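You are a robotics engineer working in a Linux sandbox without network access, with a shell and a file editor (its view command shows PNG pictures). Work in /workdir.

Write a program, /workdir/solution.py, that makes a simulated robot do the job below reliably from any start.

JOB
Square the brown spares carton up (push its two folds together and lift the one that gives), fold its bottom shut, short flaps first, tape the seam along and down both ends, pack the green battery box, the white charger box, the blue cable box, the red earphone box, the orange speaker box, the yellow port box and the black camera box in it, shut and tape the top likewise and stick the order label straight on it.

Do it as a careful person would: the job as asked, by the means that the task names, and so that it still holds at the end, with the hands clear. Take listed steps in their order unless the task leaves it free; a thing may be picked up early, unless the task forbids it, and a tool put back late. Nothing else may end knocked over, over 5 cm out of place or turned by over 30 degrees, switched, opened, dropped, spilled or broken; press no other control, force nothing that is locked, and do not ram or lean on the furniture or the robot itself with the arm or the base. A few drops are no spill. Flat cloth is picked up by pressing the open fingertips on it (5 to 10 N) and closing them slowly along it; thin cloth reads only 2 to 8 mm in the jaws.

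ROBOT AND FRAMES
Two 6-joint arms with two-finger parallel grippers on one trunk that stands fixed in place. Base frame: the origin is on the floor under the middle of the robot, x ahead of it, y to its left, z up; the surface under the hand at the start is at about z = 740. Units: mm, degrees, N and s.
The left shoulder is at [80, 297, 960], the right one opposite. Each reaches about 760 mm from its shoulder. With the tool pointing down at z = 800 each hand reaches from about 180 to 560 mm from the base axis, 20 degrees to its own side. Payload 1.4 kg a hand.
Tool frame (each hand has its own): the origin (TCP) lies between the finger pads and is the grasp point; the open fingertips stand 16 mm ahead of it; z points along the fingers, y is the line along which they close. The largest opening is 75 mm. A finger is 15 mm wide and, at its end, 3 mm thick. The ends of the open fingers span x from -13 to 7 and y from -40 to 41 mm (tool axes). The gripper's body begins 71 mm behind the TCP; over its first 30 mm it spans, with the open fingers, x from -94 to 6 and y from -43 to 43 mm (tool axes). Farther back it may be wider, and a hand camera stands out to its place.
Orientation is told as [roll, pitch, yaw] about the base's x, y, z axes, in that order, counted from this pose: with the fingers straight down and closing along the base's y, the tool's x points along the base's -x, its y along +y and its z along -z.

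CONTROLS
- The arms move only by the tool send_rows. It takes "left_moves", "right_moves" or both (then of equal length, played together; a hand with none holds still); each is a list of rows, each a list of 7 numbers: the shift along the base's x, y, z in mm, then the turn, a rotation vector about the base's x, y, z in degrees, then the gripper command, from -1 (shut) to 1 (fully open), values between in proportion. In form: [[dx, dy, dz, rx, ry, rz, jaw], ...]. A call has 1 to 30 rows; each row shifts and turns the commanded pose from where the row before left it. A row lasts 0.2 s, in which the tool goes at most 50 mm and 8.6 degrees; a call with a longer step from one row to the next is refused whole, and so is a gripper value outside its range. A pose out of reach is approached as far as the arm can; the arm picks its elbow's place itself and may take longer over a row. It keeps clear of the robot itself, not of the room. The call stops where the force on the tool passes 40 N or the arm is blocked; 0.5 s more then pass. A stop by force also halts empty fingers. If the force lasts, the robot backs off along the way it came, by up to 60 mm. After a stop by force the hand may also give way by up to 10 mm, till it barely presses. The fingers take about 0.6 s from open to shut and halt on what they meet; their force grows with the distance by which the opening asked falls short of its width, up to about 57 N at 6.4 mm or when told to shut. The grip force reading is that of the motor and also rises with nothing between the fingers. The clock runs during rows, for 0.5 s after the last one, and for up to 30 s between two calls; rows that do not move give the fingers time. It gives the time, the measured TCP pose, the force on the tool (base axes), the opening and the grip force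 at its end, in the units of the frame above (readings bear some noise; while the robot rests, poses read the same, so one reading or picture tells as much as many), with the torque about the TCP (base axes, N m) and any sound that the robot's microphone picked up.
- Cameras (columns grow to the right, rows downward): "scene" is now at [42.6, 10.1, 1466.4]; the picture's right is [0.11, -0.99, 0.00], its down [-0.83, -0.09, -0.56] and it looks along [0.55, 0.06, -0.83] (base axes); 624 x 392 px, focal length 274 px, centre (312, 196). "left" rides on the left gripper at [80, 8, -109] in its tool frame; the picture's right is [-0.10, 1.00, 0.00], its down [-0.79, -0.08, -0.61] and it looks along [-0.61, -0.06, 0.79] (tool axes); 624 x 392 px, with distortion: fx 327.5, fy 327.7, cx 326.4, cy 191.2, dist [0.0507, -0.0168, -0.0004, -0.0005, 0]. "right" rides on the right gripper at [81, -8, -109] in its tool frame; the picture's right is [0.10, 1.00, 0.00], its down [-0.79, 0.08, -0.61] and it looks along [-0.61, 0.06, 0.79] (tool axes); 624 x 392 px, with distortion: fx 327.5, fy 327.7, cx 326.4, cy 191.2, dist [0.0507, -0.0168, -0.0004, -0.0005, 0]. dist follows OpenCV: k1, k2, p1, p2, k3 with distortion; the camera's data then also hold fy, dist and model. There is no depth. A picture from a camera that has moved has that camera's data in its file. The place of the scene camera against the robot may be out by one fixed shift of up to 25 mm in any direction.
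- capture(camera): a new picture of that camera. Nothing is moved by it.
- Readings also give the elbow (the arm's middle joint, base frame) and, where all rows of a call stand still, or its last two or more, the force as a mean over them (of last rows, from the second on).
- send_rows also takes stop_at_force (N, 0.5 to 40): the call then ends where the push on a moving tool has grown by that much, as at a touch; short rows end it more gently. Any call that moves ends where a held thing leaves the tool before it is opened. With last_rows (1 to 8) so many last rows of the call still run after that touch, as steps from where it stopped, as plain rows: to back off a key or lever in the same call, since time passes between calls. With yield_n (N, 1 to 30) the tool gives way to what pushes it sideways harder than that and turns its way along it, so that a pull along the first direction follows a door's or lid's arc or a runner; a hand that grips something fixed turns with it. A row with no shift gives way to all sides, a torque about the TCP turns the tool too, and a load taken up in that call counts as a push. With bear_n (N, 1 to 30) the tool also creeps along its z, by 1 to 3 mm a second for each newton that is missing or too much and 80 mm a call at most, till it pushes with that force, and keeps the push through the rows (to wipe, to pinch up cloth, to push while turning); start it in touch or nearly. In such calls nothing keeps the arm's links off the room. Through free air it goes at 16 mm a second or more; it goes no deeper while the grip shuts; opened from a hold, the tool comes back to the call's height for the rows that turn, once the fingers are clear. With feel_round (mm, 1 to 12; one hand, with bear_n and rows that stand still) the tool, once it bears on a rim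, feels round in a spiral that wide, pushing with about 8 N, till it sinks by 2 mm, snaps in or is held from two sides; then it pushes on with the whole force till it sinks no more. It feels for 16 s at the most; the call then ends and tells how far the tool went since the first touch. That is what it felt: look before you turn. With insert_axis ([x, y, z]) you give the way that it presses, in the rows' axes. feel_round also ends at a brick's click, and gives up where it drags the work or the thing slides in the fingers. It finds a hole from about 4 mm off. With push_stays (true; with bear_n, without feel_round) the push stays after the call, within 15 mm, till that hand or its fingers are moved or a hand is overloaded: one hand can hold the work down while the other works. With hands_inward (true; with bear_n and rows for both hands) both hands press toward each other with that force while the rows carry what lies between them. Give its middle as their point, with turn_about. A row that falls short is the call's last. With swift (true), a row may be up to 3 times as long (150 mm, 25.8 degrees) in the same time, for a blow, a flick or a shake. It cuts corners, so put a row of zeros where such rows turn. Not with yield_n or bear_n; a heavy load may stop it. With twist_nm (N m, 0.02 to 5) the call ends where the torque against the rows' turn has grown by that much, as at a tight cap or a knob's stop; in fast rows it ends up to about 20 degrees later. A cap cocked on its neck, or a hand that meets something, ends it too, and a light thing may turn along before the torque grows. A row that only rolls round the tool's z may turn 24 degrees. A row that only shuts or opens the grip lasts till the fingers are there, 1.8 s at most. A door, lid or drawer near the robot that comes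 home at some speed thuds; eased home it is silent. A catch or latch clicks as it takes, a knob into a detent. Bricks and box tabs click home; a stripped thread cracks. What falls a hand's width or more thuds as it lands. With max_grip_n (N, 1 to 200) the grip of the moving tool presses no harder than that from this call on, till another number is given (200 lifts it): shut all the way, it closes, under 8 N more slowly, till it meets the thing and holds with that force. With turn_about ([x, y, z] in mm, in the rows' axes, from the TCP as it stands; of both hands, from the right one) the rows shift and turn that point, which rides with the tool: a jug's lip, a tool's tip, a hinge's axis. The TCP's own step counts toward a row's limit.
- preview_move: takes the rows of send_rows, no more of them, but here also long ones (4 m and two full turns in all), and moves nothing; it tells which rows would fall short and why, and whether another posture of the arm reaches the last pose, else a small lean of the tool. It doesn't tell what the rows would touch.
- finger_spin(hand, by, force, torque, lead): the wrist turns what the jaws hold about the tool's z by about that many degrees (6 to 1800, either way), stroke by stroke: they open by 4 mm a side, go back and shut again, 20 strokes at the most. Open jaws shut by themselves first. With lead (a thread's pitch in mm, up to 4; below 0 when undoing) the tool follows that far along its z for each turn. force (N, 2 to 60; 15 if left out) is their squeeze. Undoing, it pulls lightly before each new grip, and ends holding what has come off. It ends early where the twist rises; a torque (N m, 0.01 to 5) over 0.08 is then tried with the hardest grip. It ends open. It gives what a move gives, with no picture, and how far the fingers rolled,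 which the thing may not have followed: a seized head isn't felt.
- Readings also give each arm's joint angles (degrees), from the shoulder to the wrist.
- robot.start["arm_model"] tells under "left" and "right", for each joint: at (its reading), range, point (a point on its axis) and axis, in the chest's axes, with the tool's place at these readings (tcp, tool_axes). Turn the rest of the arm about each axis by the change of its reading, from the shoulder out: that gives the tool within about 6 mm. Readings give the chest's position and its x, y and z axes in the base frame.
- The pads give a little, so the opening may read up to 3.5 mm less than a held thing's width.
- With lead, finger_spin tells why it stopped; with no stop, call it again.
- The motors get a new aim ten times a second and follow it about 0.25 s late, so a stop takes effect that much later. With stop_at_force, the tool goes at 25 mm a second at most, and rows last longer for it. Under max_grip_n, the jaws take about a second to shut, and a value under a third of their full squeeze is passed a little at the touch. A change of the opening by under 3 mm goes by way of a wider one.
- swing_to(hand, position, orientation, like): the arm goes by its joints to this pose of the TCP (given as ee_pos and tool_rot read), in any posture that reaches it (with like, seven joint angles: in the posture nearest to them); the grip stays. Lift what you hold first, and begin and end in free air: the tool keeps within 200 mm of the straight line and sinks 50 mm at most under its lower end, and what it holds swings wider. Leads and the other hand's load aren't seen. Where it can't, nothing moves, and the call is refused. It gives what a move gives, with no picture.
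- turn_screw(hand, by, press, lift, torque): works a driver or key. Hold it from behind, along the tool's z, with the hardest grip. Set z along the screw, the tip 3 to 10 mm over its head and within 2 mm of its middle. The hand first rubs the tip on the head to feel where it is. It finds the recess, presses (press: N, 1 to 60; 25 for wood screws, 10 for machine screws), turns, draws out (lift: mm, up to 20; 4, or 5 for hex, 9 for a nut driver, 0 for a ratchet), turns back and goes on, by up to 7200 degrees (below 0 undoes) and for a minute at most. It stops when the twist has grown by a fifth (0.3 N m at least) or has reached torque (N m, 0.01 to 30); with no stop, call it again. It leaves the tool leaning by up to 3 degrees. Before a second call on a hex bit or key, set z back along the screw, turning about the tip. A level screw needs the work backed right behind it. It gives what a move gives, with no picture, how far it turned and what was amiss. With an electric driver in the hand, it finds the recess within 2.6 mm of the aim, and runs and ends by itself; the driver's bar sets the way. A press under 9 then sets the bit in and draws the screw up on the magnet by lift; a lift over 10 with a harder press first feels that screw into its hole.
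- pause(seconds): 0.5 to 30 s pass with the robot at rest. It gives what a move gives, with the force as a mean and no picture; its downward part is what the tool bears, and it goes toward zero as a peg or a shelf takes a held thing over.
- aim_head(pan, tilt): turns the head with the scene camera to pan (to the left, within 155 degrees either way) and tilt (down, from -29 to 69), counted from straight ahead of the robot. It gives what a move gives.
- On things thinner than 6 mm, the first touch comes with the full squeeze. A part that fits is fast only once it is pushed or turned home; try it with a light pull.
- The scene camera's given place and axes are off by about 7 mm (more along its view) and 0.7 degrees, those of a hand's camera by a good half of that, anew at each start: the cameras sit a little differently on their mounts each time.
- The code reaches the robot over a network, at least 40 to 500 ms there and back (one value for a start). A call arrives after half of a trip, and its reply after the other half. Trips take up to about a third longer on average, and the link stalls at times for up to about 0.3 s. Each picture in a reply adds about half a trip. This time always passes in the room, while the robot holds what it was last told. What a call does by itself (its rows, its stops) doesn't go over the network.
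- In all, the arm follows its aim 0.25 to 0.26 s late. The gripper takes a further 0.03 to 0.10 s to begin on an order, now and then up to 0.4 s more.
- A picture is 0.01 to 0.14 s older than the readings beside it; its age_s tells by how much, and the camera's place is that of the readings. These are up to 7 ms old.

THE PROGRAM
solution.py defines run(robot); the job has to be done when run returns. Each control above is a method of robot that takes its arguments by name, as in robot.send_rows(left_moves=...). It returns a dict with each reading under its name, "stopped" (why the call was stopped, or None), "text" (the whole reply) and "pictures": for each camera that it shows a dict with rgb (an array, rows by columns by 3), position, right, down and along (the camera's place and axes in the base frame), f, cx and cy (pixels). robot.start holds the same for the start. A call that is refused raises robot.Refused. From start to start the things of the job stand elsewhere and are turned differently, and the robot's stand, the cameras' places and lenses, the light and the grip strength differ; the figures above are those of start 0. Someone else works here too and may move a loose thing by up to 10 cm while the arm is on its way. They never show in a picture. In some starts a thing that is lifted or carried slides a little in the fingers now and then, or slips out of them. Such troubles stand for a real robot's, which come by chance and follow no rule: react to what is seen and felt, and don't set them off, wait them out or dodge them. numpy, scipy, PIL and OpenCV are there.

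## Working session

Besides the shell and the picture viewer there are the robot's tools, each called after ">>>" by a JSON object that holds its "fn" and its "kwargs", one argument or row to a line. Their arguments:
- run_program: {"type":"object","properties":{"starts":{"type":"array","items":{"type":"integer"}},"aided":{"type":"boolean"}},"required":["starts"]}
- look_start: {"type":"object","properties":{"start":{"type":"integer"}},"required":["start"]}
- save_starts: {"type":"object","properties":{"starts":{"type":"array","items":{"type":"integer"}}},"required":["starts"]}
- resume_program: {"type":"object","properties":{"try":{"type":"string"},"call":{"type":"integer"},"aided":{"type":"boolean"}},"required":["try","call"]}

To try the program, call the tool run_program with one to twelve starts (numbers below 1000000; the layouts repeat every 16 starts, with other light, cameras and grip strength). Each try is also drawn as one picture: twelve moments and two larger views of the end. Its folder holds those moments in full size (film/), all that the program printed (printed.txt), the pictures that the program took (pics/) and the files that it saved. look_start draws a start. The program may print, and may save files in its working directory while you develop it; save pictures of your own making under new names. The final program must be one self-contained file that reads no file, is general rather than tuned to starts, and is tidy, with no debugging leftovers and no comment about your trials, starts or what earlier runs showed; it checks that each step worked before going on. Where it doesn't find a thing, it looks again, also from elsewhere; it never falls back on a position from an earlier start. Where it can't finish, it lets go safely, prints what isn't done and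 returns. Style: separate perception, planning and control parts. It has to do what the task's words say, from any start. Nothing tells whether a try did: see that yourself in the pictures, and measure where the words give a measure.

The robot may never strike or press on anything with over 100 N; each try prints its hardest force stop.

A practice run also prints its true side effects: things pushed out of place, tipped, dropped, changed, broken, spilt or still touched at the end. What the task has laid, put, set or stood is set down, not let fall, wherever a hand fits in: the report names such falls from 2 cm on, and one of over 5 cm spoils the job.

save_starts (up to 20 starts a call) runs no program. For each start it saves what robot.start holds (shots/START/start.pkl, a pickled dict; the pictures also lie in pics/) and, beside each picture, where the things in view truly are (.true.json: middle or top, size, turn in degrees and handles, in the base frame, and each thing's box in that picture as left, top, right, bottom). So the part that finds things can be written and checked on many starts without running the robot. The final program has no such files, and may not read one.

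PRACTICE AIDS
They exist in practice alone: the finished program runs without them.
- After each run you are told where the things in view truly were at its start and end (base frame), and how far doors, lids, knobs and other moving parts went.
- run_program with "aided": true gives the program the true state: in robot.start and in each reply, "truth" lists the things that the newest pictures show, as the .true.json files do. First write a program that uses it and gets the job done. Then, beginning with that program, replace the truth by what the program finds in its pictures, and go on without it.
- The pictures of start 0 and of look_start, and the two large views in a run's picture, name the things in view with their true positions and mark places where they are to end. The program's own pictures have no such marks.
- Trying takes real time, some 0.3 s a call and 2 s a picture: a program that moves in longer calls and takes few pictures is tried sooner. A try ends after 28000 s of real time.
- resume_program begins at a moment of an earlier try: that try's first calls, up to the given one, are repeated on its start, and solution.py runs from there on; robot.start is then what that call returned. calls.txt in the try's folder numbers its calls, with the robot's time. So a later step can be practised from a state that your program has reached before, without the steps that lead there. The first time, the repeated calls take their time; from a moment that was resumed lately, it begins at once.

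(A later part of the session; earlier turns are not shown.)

```bash
cd /workdir; cat p/g_plan.py
```

```text
# ======================================================================================================
# Planning: choosing postures, places and routes
# ======================================================================================================

def gun_load(grasp):
    return Load(Gun.WEIGHT, grasp.inv()(Gun.MASS_CENTRE), Gun.blocks(grasp.inv()))


def box_load(box, grasp):
    return Load(0.6, grasp.inv().p, [box.at(grasp.inv())])


def best_of(choices, rate, enough=9.0):
    """The first choice that rates high enough, or else the best one; and its rating."""
    best = (None, -np.inf)
    for choice in choices:
        rating = rate(choice)
        if rating > best[1]:
            best = (choice, rating)
        if rating >= enough:
            break
    return best


class Planner:
    """Chooses how each move is made, so that the joints reach and nothing is hit."""

    # For each box, in the order of packing: its place across the carton, and what it goes on.
    STOWAGE = {"green": (30, "end"), "blue": (-35, "end"), "red": (32, "floor"), "white": (-32, "floor"),
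               "yellow": (32, "red"), "orange": (-32, "white"), "black": (32, "yellow")}
    ROUTE_ROOM = 25.0

    def __init__(self, world, arms):
        self.world, self.arms = world, arms

    # ---- rating

    def judge(self, touched=(), ignored=(), extra=()):
        """A function that tells how much room (mm) or joint travel (degrees), whichever is less, aims leave a hand.

        The fingers may touch the table and the things named in touched.
        """
        for_fingers = Solids(self.world.obstacles("table", *touched, *ignored) + list(extra))
        for_body = Solids(self.world.obstacles(*ignored) + list(extra))

        def ease(hand, aims, load=Load()):
            kin = self.arms[hand].kin
            postures = [kin.inverse(aim.pose) for aim in aims]
            margin = min(kin.margin(q) for q in postures) - 1
            if margin < 0:
                return margin - 20
            balls = [np.vstack([kin.balls(q, aim.jaw), carried(aim.pose, load.balls)]) for q, aim in zip(postures, aims)]
            return min(margin, for_fingers.clearance(np.vstack([b[:FINGER_BALLS] for b in balls])),
                       for_body.clearance(np.vstack([b[FINGER_BALLS:] for b in balls])))
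        return ease

    def choose(self, hand, move, choices, states, ease=None):
        """A move with its first arguments bound to the choice that suits all of the states."""
        ease = ease or self.judge(ignored=["carton"])
        choice, rating = best_of(choices, lambda choice: ease(hand, [move(*choice, *state) for state in states]))
        trace("choose", hand, getattr(move, "func", move).__name__, choice, rating)
        if rating < 0:
            raise Failed(f"the {hand} hand has no room for its move")
        return partial(move, *choice)

    # ---- routes

    def route(self, hand, start, goal, jaw, other):
        """Postures that lead a hand from one posture to an aim, clear of the things and of the other arm's balls."""
        arm = self.arms[hand]
        end = arm.kin.inverse(goal.pose)
        if arm.kin.margin(end) < -2:
            raise Failed(f"the {hand} hand cannot reach {goal.pose.p.round()}")
        solids = Solids(self.world.obstacles())

        def room(q):
            balls = arm.balls(q, jaw)
            return min(solids.clearance(balls), between(balls, other) - 10)

        first, last = room(start) - 3, room(end) - 3

        def spare(path):
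            worst = 0.0
            for index in sorted(range(1, len(path) - 1), key=lambda index: index % 4):
                worst = min(worst, room(path[index]) - min(self.ROUTE_ROOM, first + 3 * index, last + 3 * (len(path) - 1 - index)))
                if worst < -20:
                    break
            return worst

        path, rating = best_of((self.spaced(arm.kin, [start, *vias, end]) for vias in self.detours(hand, start, end)), spare, -1.0)
        if rating < -1: trace("route", hand, rating)
        if rating < -15:
            raise Failed(f"the {hand} hand finds no clear way to {goal.pose.p.round()}")
        return path

    def detours(self, hand, start, end):
        """Lists of postures to go by, the plainest first."""
        kin = self.arms[hand].kin

        def raised(q, by):
            above = kin.inverse(kin.forward(q).shifted(UP * by))
            return above if kin.margin(above) > 2 else np.clip(q - vec(0, by / 12, by / 8, 0, 0, 0), kin.LOW + 25 * np.eye(6)[2], kin.HIGH)

        yield []
        for by in (60, 130, 220):
            yield from ([raised((start + end) / 2, by)], [raised(start, by)], [raised(end, by)], [raised(start, by), raised(end, by)])
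        rest = kin.inverse(resting(hand).pose)
        for by in (60, 150):
            yield [raised(start, by), rest, raised(end, by)]
        chance = np.random.default_rng(0)
        for _ in range(60):
            yield [np.clip(raised(q, 80) + chance.normal(size=6) * (20, 10, 15, 25, 25, 20), kin.LOW + 25, kin.HIGH - 5) for q in (start, end)]

    @staticmethod
    def spaced(kin, corners):
        """Postures along straight lines between the given ones, half a row apart at full speed."""
        path = [corners[0]]
        for a, b in zip(corners, corners[1:]):
            poses = [kin.forward(q) for q in np.linspace(a, b, 4)]
            far, turn = np.max([one.gap(two) for one, two in zip(poses, poses[1:])], axis=0) * 3
            path += list(np.linspace(a, b, 2 + int(max(far / 22, turn / 3.9, np.abs(b - a).max() / 4)))[1:])

    def apart(self, paths):
        """Whether both arms can go their ways at the same time."""
        return all(between(*[self.arms[hand].balls(path[round(share * (len(path) - 1))], OPEN) for hand, path in paths.items()]) > 30
                   for share in np.linspace(0.05, 0.95, 14))

    # ---- looking

    def view(self, hand, target, distance):
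        heading = self.heading(hand, target)
        choices = [(0, pitch, heading + turn) for pitch in (15, 5, -5, -15, -25, -35) for turn in (0, -40, 40)]
        return self.choose(hand, viewing, choices, [(distance, target)], lambda *way: self.judge()(*way) / 2)(distance, target)

    def calibration_views(self, hand):
        """Views of the flat carton from postures that differ widely in every joint."""
        side, ease, views = SIDE[hand], self.judge(), []
        for roll, pitch, yaw, distance, aside in ((-35, 10, 0, 340, 60), (-50, 30, 50, 360, 0), (-10, -20, 55, 300, 80),
                                                  (10, 50, 90, 300, 80), (25, 40, -110, 300, 80), (10, -20, -110, 300, 80)):
            target = self.world.carton.pose.p + (0, side * aside, 0)
            nudges = sorted(itertools.product((0, -12, 12), (0, -12, 12), (0, -15, 15)), key=np.count_nonzero)
            view, rating = best_of((viewing(side * roll + a, pitch + b, side * yaw + c, distance, target) for a, b, c in nudges),
                                   lambda aim: ease(hand, [aim, aim.shifted(-UP * 25)]), 5.0)
            if rating > 1:
                views.append(view)
        return views

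    def heading(self, hand, point):
        return atan2(*(point - self.arms[hand].kin.base)[1::-1])

    # ---- the carton

    def work_place(self):
        """The level frame on the table where the carton is worked on, with x along the seam as it is taped."""
        table = self.world.table.p
        x, y = max(420, table[0] - World.TABLE_SIZE[0] / 2 + 140), np.clip(table[1] + 110, -70, -20)
        ease = self.judge(ignored=["carton", "gun", *Box.SIZES])

        def rate(place):
            return min(self.tape_grasp(place.shifted(UP * high), ease)[1] for high in (2 * Carton.LID, 2 * Carton.LID + Carton.FLAP))
        place, rating = best_of((level(x, y, TABLE, heading) for heading in (-28, -33, -23, -38, -18)), rate)
        trace("work", place.p, place.yaw, rating)
        return place

    def squaring(self, ground):
        """The frame between the two places where the folds are pushed, how far it then shifts, and both hands' moves."""
        ease = self.judge(ignored=["carton"])
        shift = np.clip(ground.p[1] + 20, 0, 70)

        def rated(along):
            first = ground @ Pose((along, 0, 0))
            last = first @ Pose((0, -shift, 0))
            left = best_of((-10, -25, -35, -45), lambda pitch: ease("left", [
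                bracing(pitch, first, 2, 0, 8, 50), bracing(pitch, first, 2, 0, 5), bracing(pitch, first, 2, 0, -25),
                bracing(pitch, last, 95, 0, 0, 20)]))
            right = best_of(itertools.product((-20, -32, -42), (24, 18, 12)), lambda choice: ease("right", [
                caging(*choice, first, 2, 0, 0, 12, 60), caging(*choice, first, 2, 0, 0, 12), caging(*choice, first, 60),
                caging(*choice, last, 95), caging(*choice, last, 140)]))
            return min(left[1], right[1]), first, last, partial(bracing, left[0]), partial(caging, *right[0])
        plan, rating = best_of(map(rated, (0, -25, 25)), lambda plan: plan[0], 6.0)
        trace("squaring", plan[3].args, plan[4].args, ground.inv()(plan[1].p), shift, rating)
        if rating < 0:
            raise Failed("the hands have no room at the carton's folds")
        return plan[1:]

    def pinches(self, frames):
        """For each hand, how it pinches the carton through its frames."""
        if frames[-1][1]:
            pitches = sorted(itertools.product(range(-80, -39, 5), range(-25, 11, 5)), key=lambda pair: pair[0] - pair[1])
            choices = [(lean, *pair) for pair in pitches for lean in (37, 30)]
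        else:
            choices = [(lean, pitch, pitch) for lean in (37, 28, 22) for pitch in (-20, -35, -5, -50, 10, -65, 25, -80)]
        states = [(*frames[0], 0, 35), *frames[::3], (*frames[-1], 0, 35)]
        ease = self.judge(ignored=["carton"])
        return {hand: self.choose(hand, partial(pinching, hand), choices, states, lambda *way: ease(*way) * 1.5) for hand in HANDS}

    def short_folds(self, lid):
        states = [(lid, *state) for state in SHORT_FOLD[::2] + SHORT_RELEASE[-1:]]
        return {hand: self.choose(hand, partial(folding_short, hand), [(12,), (17,), (22,), (27,)], states) for hand in HANDS}

    def long_folds(self, lid):
        states = [(lid, 0, 0, 40), (lid, 40), (lid, 90)]
        choices = {"left": [(25, -40), (25, -48)], "right": [(45, -10), (45, -22), (45, 5), (38, -30)]}
        return {hand: self.choose(hand, partial(folding_long, hand), choices[hand], states) for hand in HANDS}

    def flap_grip(self, lids):
        states = [(lids[0], 45, 50), *[(lid,) for lid in lids], (lids[-1], 45, 50)]
        return self.choose("left", gripping_flap, [(side, pitch) for pitch in (-20, -10, -30, -40) for side in (-1, 1)], states)

    def steady(self, lid):
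        return partial(self.choose("left", steadying, [(38, -20), (38, -32), (38, -44)], [(lid,)]), lid)

    # ---- the gun and the label

    def tape_grasp(self, lid, ease=None):
        """The grasp on the gun that suits a stroke over a lid, and its rating."""
        ease = ease or self.judge(ignored=["carton", "gun"])
        states = TAPE_APPROACH[:2] + (TAPE_UP[-1], TAPE_ALONG[-1], TAPE_ROUND[-1], TAPE_DOWN[-1]) + TAPE_LEAVE[1:]
        return best_of((gun_grasp(pitch, 180) for pitch in (20, 12, 5)),
                       lambda grasp: ease("right", [taping(grasp, lid, *state) for state in states], gun_load(grasp)), 6.0)

    def carry_grasp(self, places, ease=None):
        """The grasp that takes the gun from one lying place to another, and its rating."""
        ease = ease or self.judge(ignored=["gun"])
        return best_of((gun_grasp(pitch, 0) for pitch in (32, 40)), lambda grasp: ease("right", [
            Aim((place @ grasp).shifted(UP * high), 48) for place in places for high in (0, 70)]))

    def gun_parking(self, work):
        """Where the gun can lie, turned so that it can be taken for taping, and out of the way of all else."""
        home, table = self.world.gun, self.world.table
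        ease = self.judge(ignored=["gun", "carton", *Box.SIZES], extra=[Block(work, (250, 180, 540))])
        zones = Solids(self.work_zones(work) + [span(self.world.feeder, (-170, 100), (-70, 70), (-80, 0))] + self.world.room())
        boxes = Solids(self.world.boxes.values())

        def rate(place):
            balls = np.vstack([block.balls for block in Gun.blocks(place)])
            room = min(zones.clearance(balls) - 5, (World.TABLE_SIZE[:2] / 2 - np.abs(table.inv()(balls[:, :3])[:, :2])).min())
            if room < 0:
                return room - 50
            taken = [Aim((place @ gun_grasp(pitch, 180)).shifted(UP * high), 48) for pitch in (20, 5) for high in (0, 90)]
            rating = min(room, ease("right", taken), self.carry_grasp([home, place], ease)[1])
            return rating if boxes.clearance(balls) > 20 else min(rating, 4.0)

        places = [level(x, home.p[1] + dy, home.p[2], yaw) for x in range(380, 521, 20) for dy in range(-60, 101, 20) for yaw in (80, 65, 95)]
        place, rating = best_of(sorted(places, key=lambda place: abs(place.p[0] - 450) + abs(place.p[1] + 390) / 2), rate)
        trace("parking", place.p, place.yaw, rating)
        if rating < 0:
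            raise Failed("there is no room to lay the gun ready")
        return place

    def label_moves(self, lid):
        """Where the label goes on the lid, how the right hand holds it and how the left presses it."""
        label, ease = self.world.feeder, self.judge(touched=["feeder", "carton"])

        def rate(choice):
            place, skew = choice
            return ease("right", [holding_label(skew, label, *state) for state in LABEL_APPROACH + LABEL_LIFT]
                        + [holding_label(skew, place, *state) for state in LABEL_LAY + LABEL_LEAVE])
        places = [lid @ Pose((along, -42, 0)) for along in (25, 45, 0)]
        (place, skew), rating = best_of(itertools.product(places, (30, 38, 45, 22)), rate)
        trace("label", lid.inv()(place.p), skew, rating)
        if rating < 0:
            raise Failed("the label cannot be brought to the carton")
        dab = self.choose("left", dabbing, [(35, -25), (35, -40), (25, -50)], [(place, 45, 60, 60), (place, 45, -25), (place, -45, -25)])
        return place, partial(holding_label, skew), partial(dab, place)

    # ---- the boxes

    @staticmethod
    def work_zones(work):
        """The room on the table that the carton and the gun sweep at the place of work."""
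        turning = [Block(level(*work.p, yaw), (265, 195, 200)) for yaw in np.linspace(-90, work.yaw, 5)]
        return turning + [Block(level(*work.p), (290, 265, 200)), Block(work, (380, 70, 200))]

    @staticmethod
    def squaring_zones(ground, work):
        """The room that the fingers need beside the flat carton, and the carton on its way to the place of work."""
        sweep = [Block(ground.toward(level(*work.p), share), (285, 260, 200)) for share in (0.3, 0.6)]
        return sweep + [span(ground, (-45, 35), (-340, 165), (0, 100))]

    def stowed(self, name, hand, lid, packed):
        """A box in its place in the upright carton, whose lid's x points to the right."""
        across, under = self.STOWAGE[name]
        along, high = (73 * SIDE[hand], 2 * Carton.CARD) if under == "end" else (0, Carton.CARD)
        while under in packed:
            high += Box.SIZES[under][2]
            under = self.STOWAGE[under][1]
        return Box(name, lid @ Pose((along, across, high + Box.SIZES[name][2] / 2 - 2 * Carton.LID)))

    def packing(self, box, carton, packed=tuple(Box.SIZES)):
        """The hand, the grasp and the place in the upright carton for a box, or None if it cannot be taken as it lies."""
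        lid = carton.lid
        ease = self.judge(ignored=["carton", box.name], extra=carton.panels())
        at_end = self.STOWAGE[box.name][1] == "end"

        def choices():
            for hand in sorted(HANDS, key=lambda hand: -SIDE[hand] * box.pose.p[1]):
                place = self.stowed(box.name, hand, lid, packed)
                for pitch, turn in itertools.product((35, 30, 40) if at_end else (0, 6, -6), (0, 180)):
                    yield hand, box_grasp(box, turn, pitch), place.at(place.pose.moved(0, 0, turn + 90 - 90 * SIDE[hand]))

        def rate(choice):
            hand, grasp, place = choice
            taking = ease(hand, reaching(box, grasp))
            return taking if taking < 0 else min(taking, ease(hand, lowering(place, grasp, lid)) + 3)
        plan, rating = best_of(choices(), rate, 7.0)
        return plan if rating > 3 else None

    def restaging(self, box, carton, zones):
        """The hand, the grasp and a place outside the zones from where a box can be packed, or None."""
        ease = self.judge(ignored=[box.name])
        grasps = [(hand, box_grasp(box, turn + skew, pitch)) for skews in ((0,), (-14, 14), (-27, 27))
                  for pitch in (0, 15, 28, 38, 47) for skew in skews for turn in (0, 180, 90, 270) for hand in HANDS]
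        usable = ((hand, grasp) for hand, grasp in grasps
                  if box_width(box, grasp) < OPEN - 9 and ease(hand, reaching(box, grasp)) > 2)
        for hand, grasp in itertools.islice(usable, 4):
            for spot in self.free_spots(box, hand, zones)[:40]:
                for turn in (0, -35, 35, -70, 70):
                    place = box.at(level(*spot, self.heading(hand, spot) + turn - atan2(-grasp.R[0, 1], grasp.R[1, 1])))
                    if ease(hand, reaching(place, grasp, 16)) > 4 and self.packing(place, carton):
                        return hand, grasp, place
        return None

    def free_spots(self, box, hand, zones):
        """Places on the table with room for a box, the handiest first."""
        radius = np.linalg.norm(box.size[:2]) / 2
        x, y = World.TABLE_SIZE[:2] / 2 - radius
        spots = self.world.table(grid((-x, x), (-y, y), box.size[2] / 2, 36).reshape(-1, 3))
        away = np.linalg.norm((spots - self.arms[hand].kin.base)[:, :2], axis=1)
        things, zones = Solids(self.world.obstacles("table", box.name)), Solids(zones)
        rated = []
        for spot, far in zip(spots[away < 580], away[away < 580]):
            ball = np.array([(*spot, radius)])
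            room = things.clearance(ball)
            if room > 15 and zones.clearance(ball) > 5:
                rated.append((abs(far - 400) - 4 * min(room, 55), tuple(spot)))
        return [vec(*spot) for _, spot in sorted(rated)]

    def slide(self, box):
        """The hand, its move and the place to which a box that is too far to be taken can be drawn."""
        ease, things = self.judge(ignored=[box.name]), Solids(self.world.obstacles("table", box.name))
        hand = min(HANDS, key=lambda hand: np.linalg.norm(box.pose.p - self.arms[hand].kin.base))
        heading = self.heading(hand, box.pose.p)
        least = min(things.clearance(box.balls) - 1, 12)
        pulls = sorted(itertools.product(range(30, 151, 20), range(-60, 61, 15)), key=lambda pull: -pull[0] * cos(pull[1]))
        for far, turn in pulls:
            way = [box.at(box.pose.shifted(rot_z(heading + turn) @ (-far * share, 0, 0))) for share in np.linspace(0, 1, 6)]
            if min(things.clearance(stage.balls) for stage in way) > least:
                choices = [(from_rpy(0, -pitch, heading) @ rot_z(spin),) for pitch in (25, 35, 45, 52, 58) for spin in (90, -90)]
                return hand, self.choose(hand, sliding, choices, [(box, 0, 45), (box,), (way[-1],)], ease), way[-1]
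        raise Failed(f"the {box.name} box can be neither taken nor drawn nearer")

    def retreat(self, hand, aim):
        """The short straight move that frees a hand best."""
        back, outward, ease = -aim.pose.R[:, 2], vec(0, SIDE[hand], 0), self.judge()
        ways = [aim.shifted(unit(way) * far) for far in (60, 130, 210) for way in (back + UP * 0.5, UP, UP + outward)]
        return best_of(ways, lambda way: ease(hand, [way], self.arms[hand].load), 15.0)[0]
```

```bash
cd /workdir; sed -n 1,300p p/i_job.py
```

```text
# ======================================================================================================
# The job
# ======================================================================================================

class Worker:
    """The robot's plain skills: getting about, looking, and taking things up and putting them down."""

    HEAD_AIMS = ((-5, 58), (15, 55), (-25, 55))
    BOX_GRIP, FULL_GRIP = 30, 200

    def __init__(self, robot):
        self.rig, self.world = Rig(robot), World()
        self.arms = self.rig.arms
        self.planner = Planner(self.world, self.arms)
        self.tints, self.scene_slip = {}, Pose()
        self.taken_from = {}

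    # ---- getting about

    def travel(self, rest=0, **goals):
        """Bring hands to aims through free air: together if they can, or else in the order given."""
        balls = {hand: arm.balls(arm.wanted, arm.width) for hand, arm in self.arms.items()}
        paths = {}
        for hand, goal in goals.items():
            arm = self.arms[hand]
            if max(arm.aim.pose.gap(goal.pose)) > 0.5 or arm.aim.jaw != goal.jaw:
                paths[hand] = self.planner.route(hand, arm.wanted, goal, max(arm.width, goal.jaw), balls[OTHER[hand]])
                balls[hand] = arm.balls(paths[hand][-1], goal.jaw)
        for group in [paths] if len(paths) == 2 and self.planner.apart(paths) else [{hand: paths[hand]} for hand in paths]:
            self.rig.follow(group, {hand: goal.jaw for hand, goal in goals.items()}, rest)

    def go_alone(self, hand, goal):
        """Bring one hand to a halt at an aim, with the other at rest."""
        self.travel(3, **{OTHER[hand]: resting(OTHER[hand]), hand: goal})

    def rest(self):
        self.travel(3, **{hand: resting(hand) for hand in HANDS})

    def withdraw(self):
        """From wherever a step broke off: ease off, draw back, lay down what is held where it came from, and rest."""
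        for hand, arm in self.arms.items():
            if arm.load.blocks and arm.width < 5:
                arm.load = Load()
            if not arm.load.blocks and arm.aim.jaw < arm.width - 1:
                self.rig.jaws(hand, min(arm.width + 12, OPEN))
        self.rig.move(**{hand: Aim(arm.pose, arm.aim.jaw) for hand, arm in self.arms.items()})
        self.rig.move(speed=70, **{hand: self.planner.retreat(hand, arm.aim) for hand, arm in self.arms.items()})
        for hand in sorted(HANDS, key=lambda hand: len(self.arms[hand].load.blocks)):
            self.rig.anchor(hand)
            if self.arms[hand].load.blocks:
                self.put(hand, self.taken_from[hand])
            self.travel(3, **{hand: resting(hand)})

    # ---- looking

    def look(self, name):
        picture = self.rig.picture(name)
        if name in self.arms:
            arm = self.arms[name]
            camera = HandShot(picture, name, arm.mount, arm.lead, arm.width)
            camera.pose = camera.place(arm.errors)
        else:
            camera = Camera(picture)
            camera.pose = camera.pose @ self.scene_slip
        camera.tint = self.tints.get(name, camera.tint)
        return camera.without([part for hand, arm in self.arms.items() if hand != name for part in arm.kin.parts(arm.angles, arm.width)])

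    def look_from_rest(self):
        self.rest()
        return [self.look(name) for name in ("scene", *HANDS)]

    def look_closely(self, hand, target, distance):
        self.go_alone(hand, self.planner.view(hand, target, distance))
        return self.look(hand)

    def look_round(self, hands=HANDS):
        """Pictures of the table, one by one as they are needed: by the head, and then from over each part of it."""
        self.rest()
        yield self.look("scene")
        for hand in hands:
            for x, y in ((-170, 330), (50, 330), (30, 60), (-200, 60)):
                yield self.look_closely(hand, self.world.table((x, y * SIDE[hand], 0)), 420)

    def calibrate(self):
        """Find the flat carton and the table, and by them the errors of the arms and the cameras."""
        world = self.world
        self.rest()
        self.scene_slip = Pose()
        for pan, tilt in self.HEAD_AIMS:
            self.rig.aim_head(pan, tilt)
            scene = self.look("scene")
            scene.tint = self.tints["scene"] = table_tint(scene)
            ground = find_flat_carton(scene)
            if ground is not None:
                break
        else:
            raise Failed("the flat carton is not to be seen")
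        world.carton, world.table = Carton.lying(ground, Carton.FLAT), find_table(scene)
        world.board = find_board(scene, world.table)
        shots = {hand: [] for hand in HANDS}
        for hand in HANDS:
            for view in self.planner.calibration_views(hand):
                self.go_alone(hand, view)
                shots[hand].append(self.look(hand))
            self.tints[hand] = card_tint(shots[hand], ground)
            for shot in shots[hand]:
                shot.tint = self.tints[hand]
        calibration = Calibration(scene, shots, ground, world.table)
        trace("calibration", [len(s) for s in shots.values()], calibration.quality, calibration)
        if calibration.quality < 0.75:
            raise Failed("the pictures of the carton do not agree")
        ground, world.table, place, errors = calibration.unpack(calibration.x)
        world.carton, self.scene_slip = Carton.lying(ground, Carton.FLAT), calibration.first[2].inv() @ place
        for hand, arm in self.arms.items():
            arm.correct(errors[hand])

    def seek(self, what, find, hands=HANDS):
        """What find makes of the first picture round the table in which it finds anything."""
        for camera in self.look_round(hands):
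            found = find(camera)
            if found:
                return found
        raise Failed(f"{what} is not to be seen")

    def seek_gun(self):
        near = self.world.table @ Pose((-100, -250, Gun.LYING))
        self.world.gun = self.seek("the tape gun", lambda camera: find_gun(
            [camera.without(self.world.carton.parts())], near, 260, range(-40, 131, 8)), HANDS[::-1])

    def seek_label(self):
        near, leaflet = self.world.table @ level(100, -300, Label.FEEDER_HIGH, -40), World.leaflet(self.world.board).corners
        self.world.feeder = self.seek("the label", lambda camera: find_label(camera.without([leaflet]), near, 160, range(-60, 61, 5)), ["right"])

    def seek_boxes(self, names):
        def find(camera):
            self.world.boxes.update(find_boxes(camera, self.world, [name for name in names if name not in self.world.boxes]))
            return all(name in self.world.boxes for name in names)
        self.seek("a box", find)

    def see_carton(self, *guesses):
        """Find the carton, which is much like one of the guesses.  Returns the pictures."""
        cameras = self.look_from_rest()
        for first, reach in ((0, 120), (1, 250), (2, 250)):
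            carton = find_carton(cameras[first:] + cameras[:first], guesses or [self.world.carton], reach)
            if carton is not None:
                self.world.carton = carton
                return cameras
        raise Failed("the carton is not to be seen as it should be")

    def check_carton(self):
        """Make sure that the carton is still where it was last seen."""
        carton = find_carton([self.look("scene")], [self.world.carton], 120)
        if carton is not None and np.linalg.norm(carton.pose.p - self.world.carton.pose.p) > 15:
            raise Failed("the carton has moved")

    # ---- taking and putting

    def take(self, hand, way, width, load, grip):
        """Go down a way, grip a thing of that width at its end, and lift it."""
        self.rig.move(speed=70, rest=1, **{hand: way})
        if abs(self.rig.jaws(hand, 0.0, grip) - width) > 8:
            self.rig.jaws(hand, way[-1].jaw)
            raise Failed(f"the {hand} hand has missed its grasp")
        trace("took", hand, width)
        self.arms[hand].load, self.taken_from[hand] = load, way
        self.rig.move(speed=90, **{hand: [way[-1].shifted(UP * 15).opened(0), way[0].opened(0)]})

    def put(self, hand, way):
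        """Carry what is held to the start of a way, set it down at its end, and come back open."""
        shut = [aim.opened(0) for aim in way]
        self.travel(**{hand: shut[0]})
        self.rig.move(speed=100, **{hand: shut[1:-1] + [shut[-1].shifted(UP * 10)]})
        self.rig.move(speed=25, **{hand: shut[-1].shifted(-UP)})
        trace("put", hand)
        self.arms[hand].load = Load()
        self.rig.move(rest=3, **{hand: [shut[-1], shut[-1], way[-1]]})
        self.rig.move(speed=100, **{hand: way[-2::-1]})

    def take_box(self, name, plan):
        """Take up a box as plan(box) tells.  Returns the hand, the grasp and the place of that plan, or None if there is none."""
        boxes = self.world.boxes
        for _ in range(4):
            if name not in boxes:
                self.seek_boxes([name])
            planned, chosen = boxes[name], plan(boxes[name])
            if chosen is None:
                return None
            hand, grasp, _ = chosen
            self.go_alone(hand, reaching(planned, grasp)[0])
            score, box = find_box(self.look(hand), boxes.pop(name), 30)
            trace("box", (score, box))
            if score < 0.45:
                continue
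            if max(box.pose.gap(planned.pose)) < 15:
                self.take(hand, reaching(box, grasp), box_width(box, grasp), box_load(box, grasp), self.BOX_GRIP)
                return chosen
            boxes[name] = box
        raise Failed(f"the {name} box is never where it was seen")

    def take_gun(self, grasp):
        """Take up the gun with the right hand."""
        def way():
            aim = Aim(self.world.gun @ grasp, 48)
            return [aim.shifted(UP * 90), aim]
        self.travel(3, right=way()[0])
        cameras = [self.look(name).without(self.world.carton.parts()) for name in ("scene", "right")]
        gun = find_gun(cameras, self.world.gun, 20, (-4, 0, 4))
        if gun is None or max(gun.gap(self.world.gun)) > 15:
            self.world.gun = None
            raise Failed("the gun has moved")
        self.world.gun = gun
        taking, self.world.gun = way(), None
        self.take("right", taking, Gun.HANDLE, gun_load(grasp), self.FULL_GRIP)

    def put_gun(self, grasp, place):
        aim = Aim(place @ grasp, 50)
        self.put("right", [aim.shifted(UP * 90), aim])
        self.world.gun = place


class Job(Worker):
    """The steps of the job.  Each one checks its outcome, and can be begun again if it fails."""

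    TRIES = 3

    def __init__(self, robot):
        super().__init__(robot)
        self.work = self.gun_home = self.gun_parking = None
        self.packed = []

    def steps(self):
        def closing(end):
            return [(f"fold the short flaps of the {end}", self.fold_short), (f"turn the {end}'s seam to the gun", self.turn_seam),
                    ("lay the tape gun ready", lambda: self.move_gun(self.gun_parking)), (f"shut and tape the {end}", self.tape)]
        return [("calibrate the arms and cameras", self.calibrate), ("find the things", self.survey), ("clear the place of work", self.clear),
                ("square the carton up", self.square), ("stand the carton bottom up", partial(self.stand, -1)), *closing("bottom"),
                ("stand the carton upright", partial(self.stand, 1)),
                *[(f"pack the {name} box", partial(self.pack, name)) for name in Planner.STOWAGE], *closing("top"),
                ("stick the label on", self.label), ("put the tape gun back", lambda: self.move_gun(self.gun_home))]

    def run(self):
        steps = self.steps()
        for index, (name, step) in enumerate(steps):
            if trace("step", self, index, name): continue
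            try:
                self.attempt(step)
            except Failed as trouble:
                print(f"Stopped, as {trouble}. Not done: {'; '.join(name for name, _ in steps[index:])}.")
                return
        print("The order is packed, taped and labelled.")

    def attempt(self, step):
        for tries_left in range(self.TRIES - 1, -1, -1):
            try:
                return step()
            except Failed as trouble:
                trace("failed", trouble)
                self.withdraw()
                if not tries_left:
                    raise
            if self.work is not None:
                self.see_carton()
                self.seek_gun()

    # ---- getting ready

    def survey(self):
        self.rest()
        self.world.board = find_board(self.look("scene"), self.world.table)
        self.seek_gun()
        self.seek_label()
        self.seek_boxes(Box.SIZES)
        self.work, self.gun_home = self.planner.work_place(), self.world.gun
        self.gun_parking = self.planner.gun_parking(self.work)

    def zones(self):
        """The room on the table that has to stay clear of boxes."""
        flat = Planner.squaring_zones(self.world.carton.ground, self.work) if self.world.carton.corner < 45 else []
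        return Planner.work_zones(self.work) + [Block(block.pose, block.size + 20) for block in Gun.blocks(self.gun_parking)] + flat

    def clear(self):
        """Move each box that would be in the way, or could not be packed from where it lies."""
        upright = Carton(level(*self.work.p + UP * Carton.LID, 90), flaps=(0, 0, 0, 0, 90, 90, 90, 90))
        for name in sorted(Box.SIZES, key=lambda name: self.world.boxes[name].pose.p[0] if name in self.world.boxes else 0):
            self.stage(name, upright, self.zones())

    def stage(self, name, carton, zones):
        """Bring a box to lie outside the zones, and so that it can be packed into the carton."""
        boxes = self.world.boxes
        for _ in range(4):
            if name not in boxes:
                self.seek_boxes([name])
            if Solids(zones).clearance(boxes[name].balls) > 0 and self.planner.packing(boxes[name], carton):
                return
            trace("staging", name)
            chosen = self.take_box(name, lambda box: self.planner.restaging(box, carton, zones))
            if chosen:
                hand, grasp, place = chosen
                self.put(hand, reaching(place, grasp, 16))
            else:
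```

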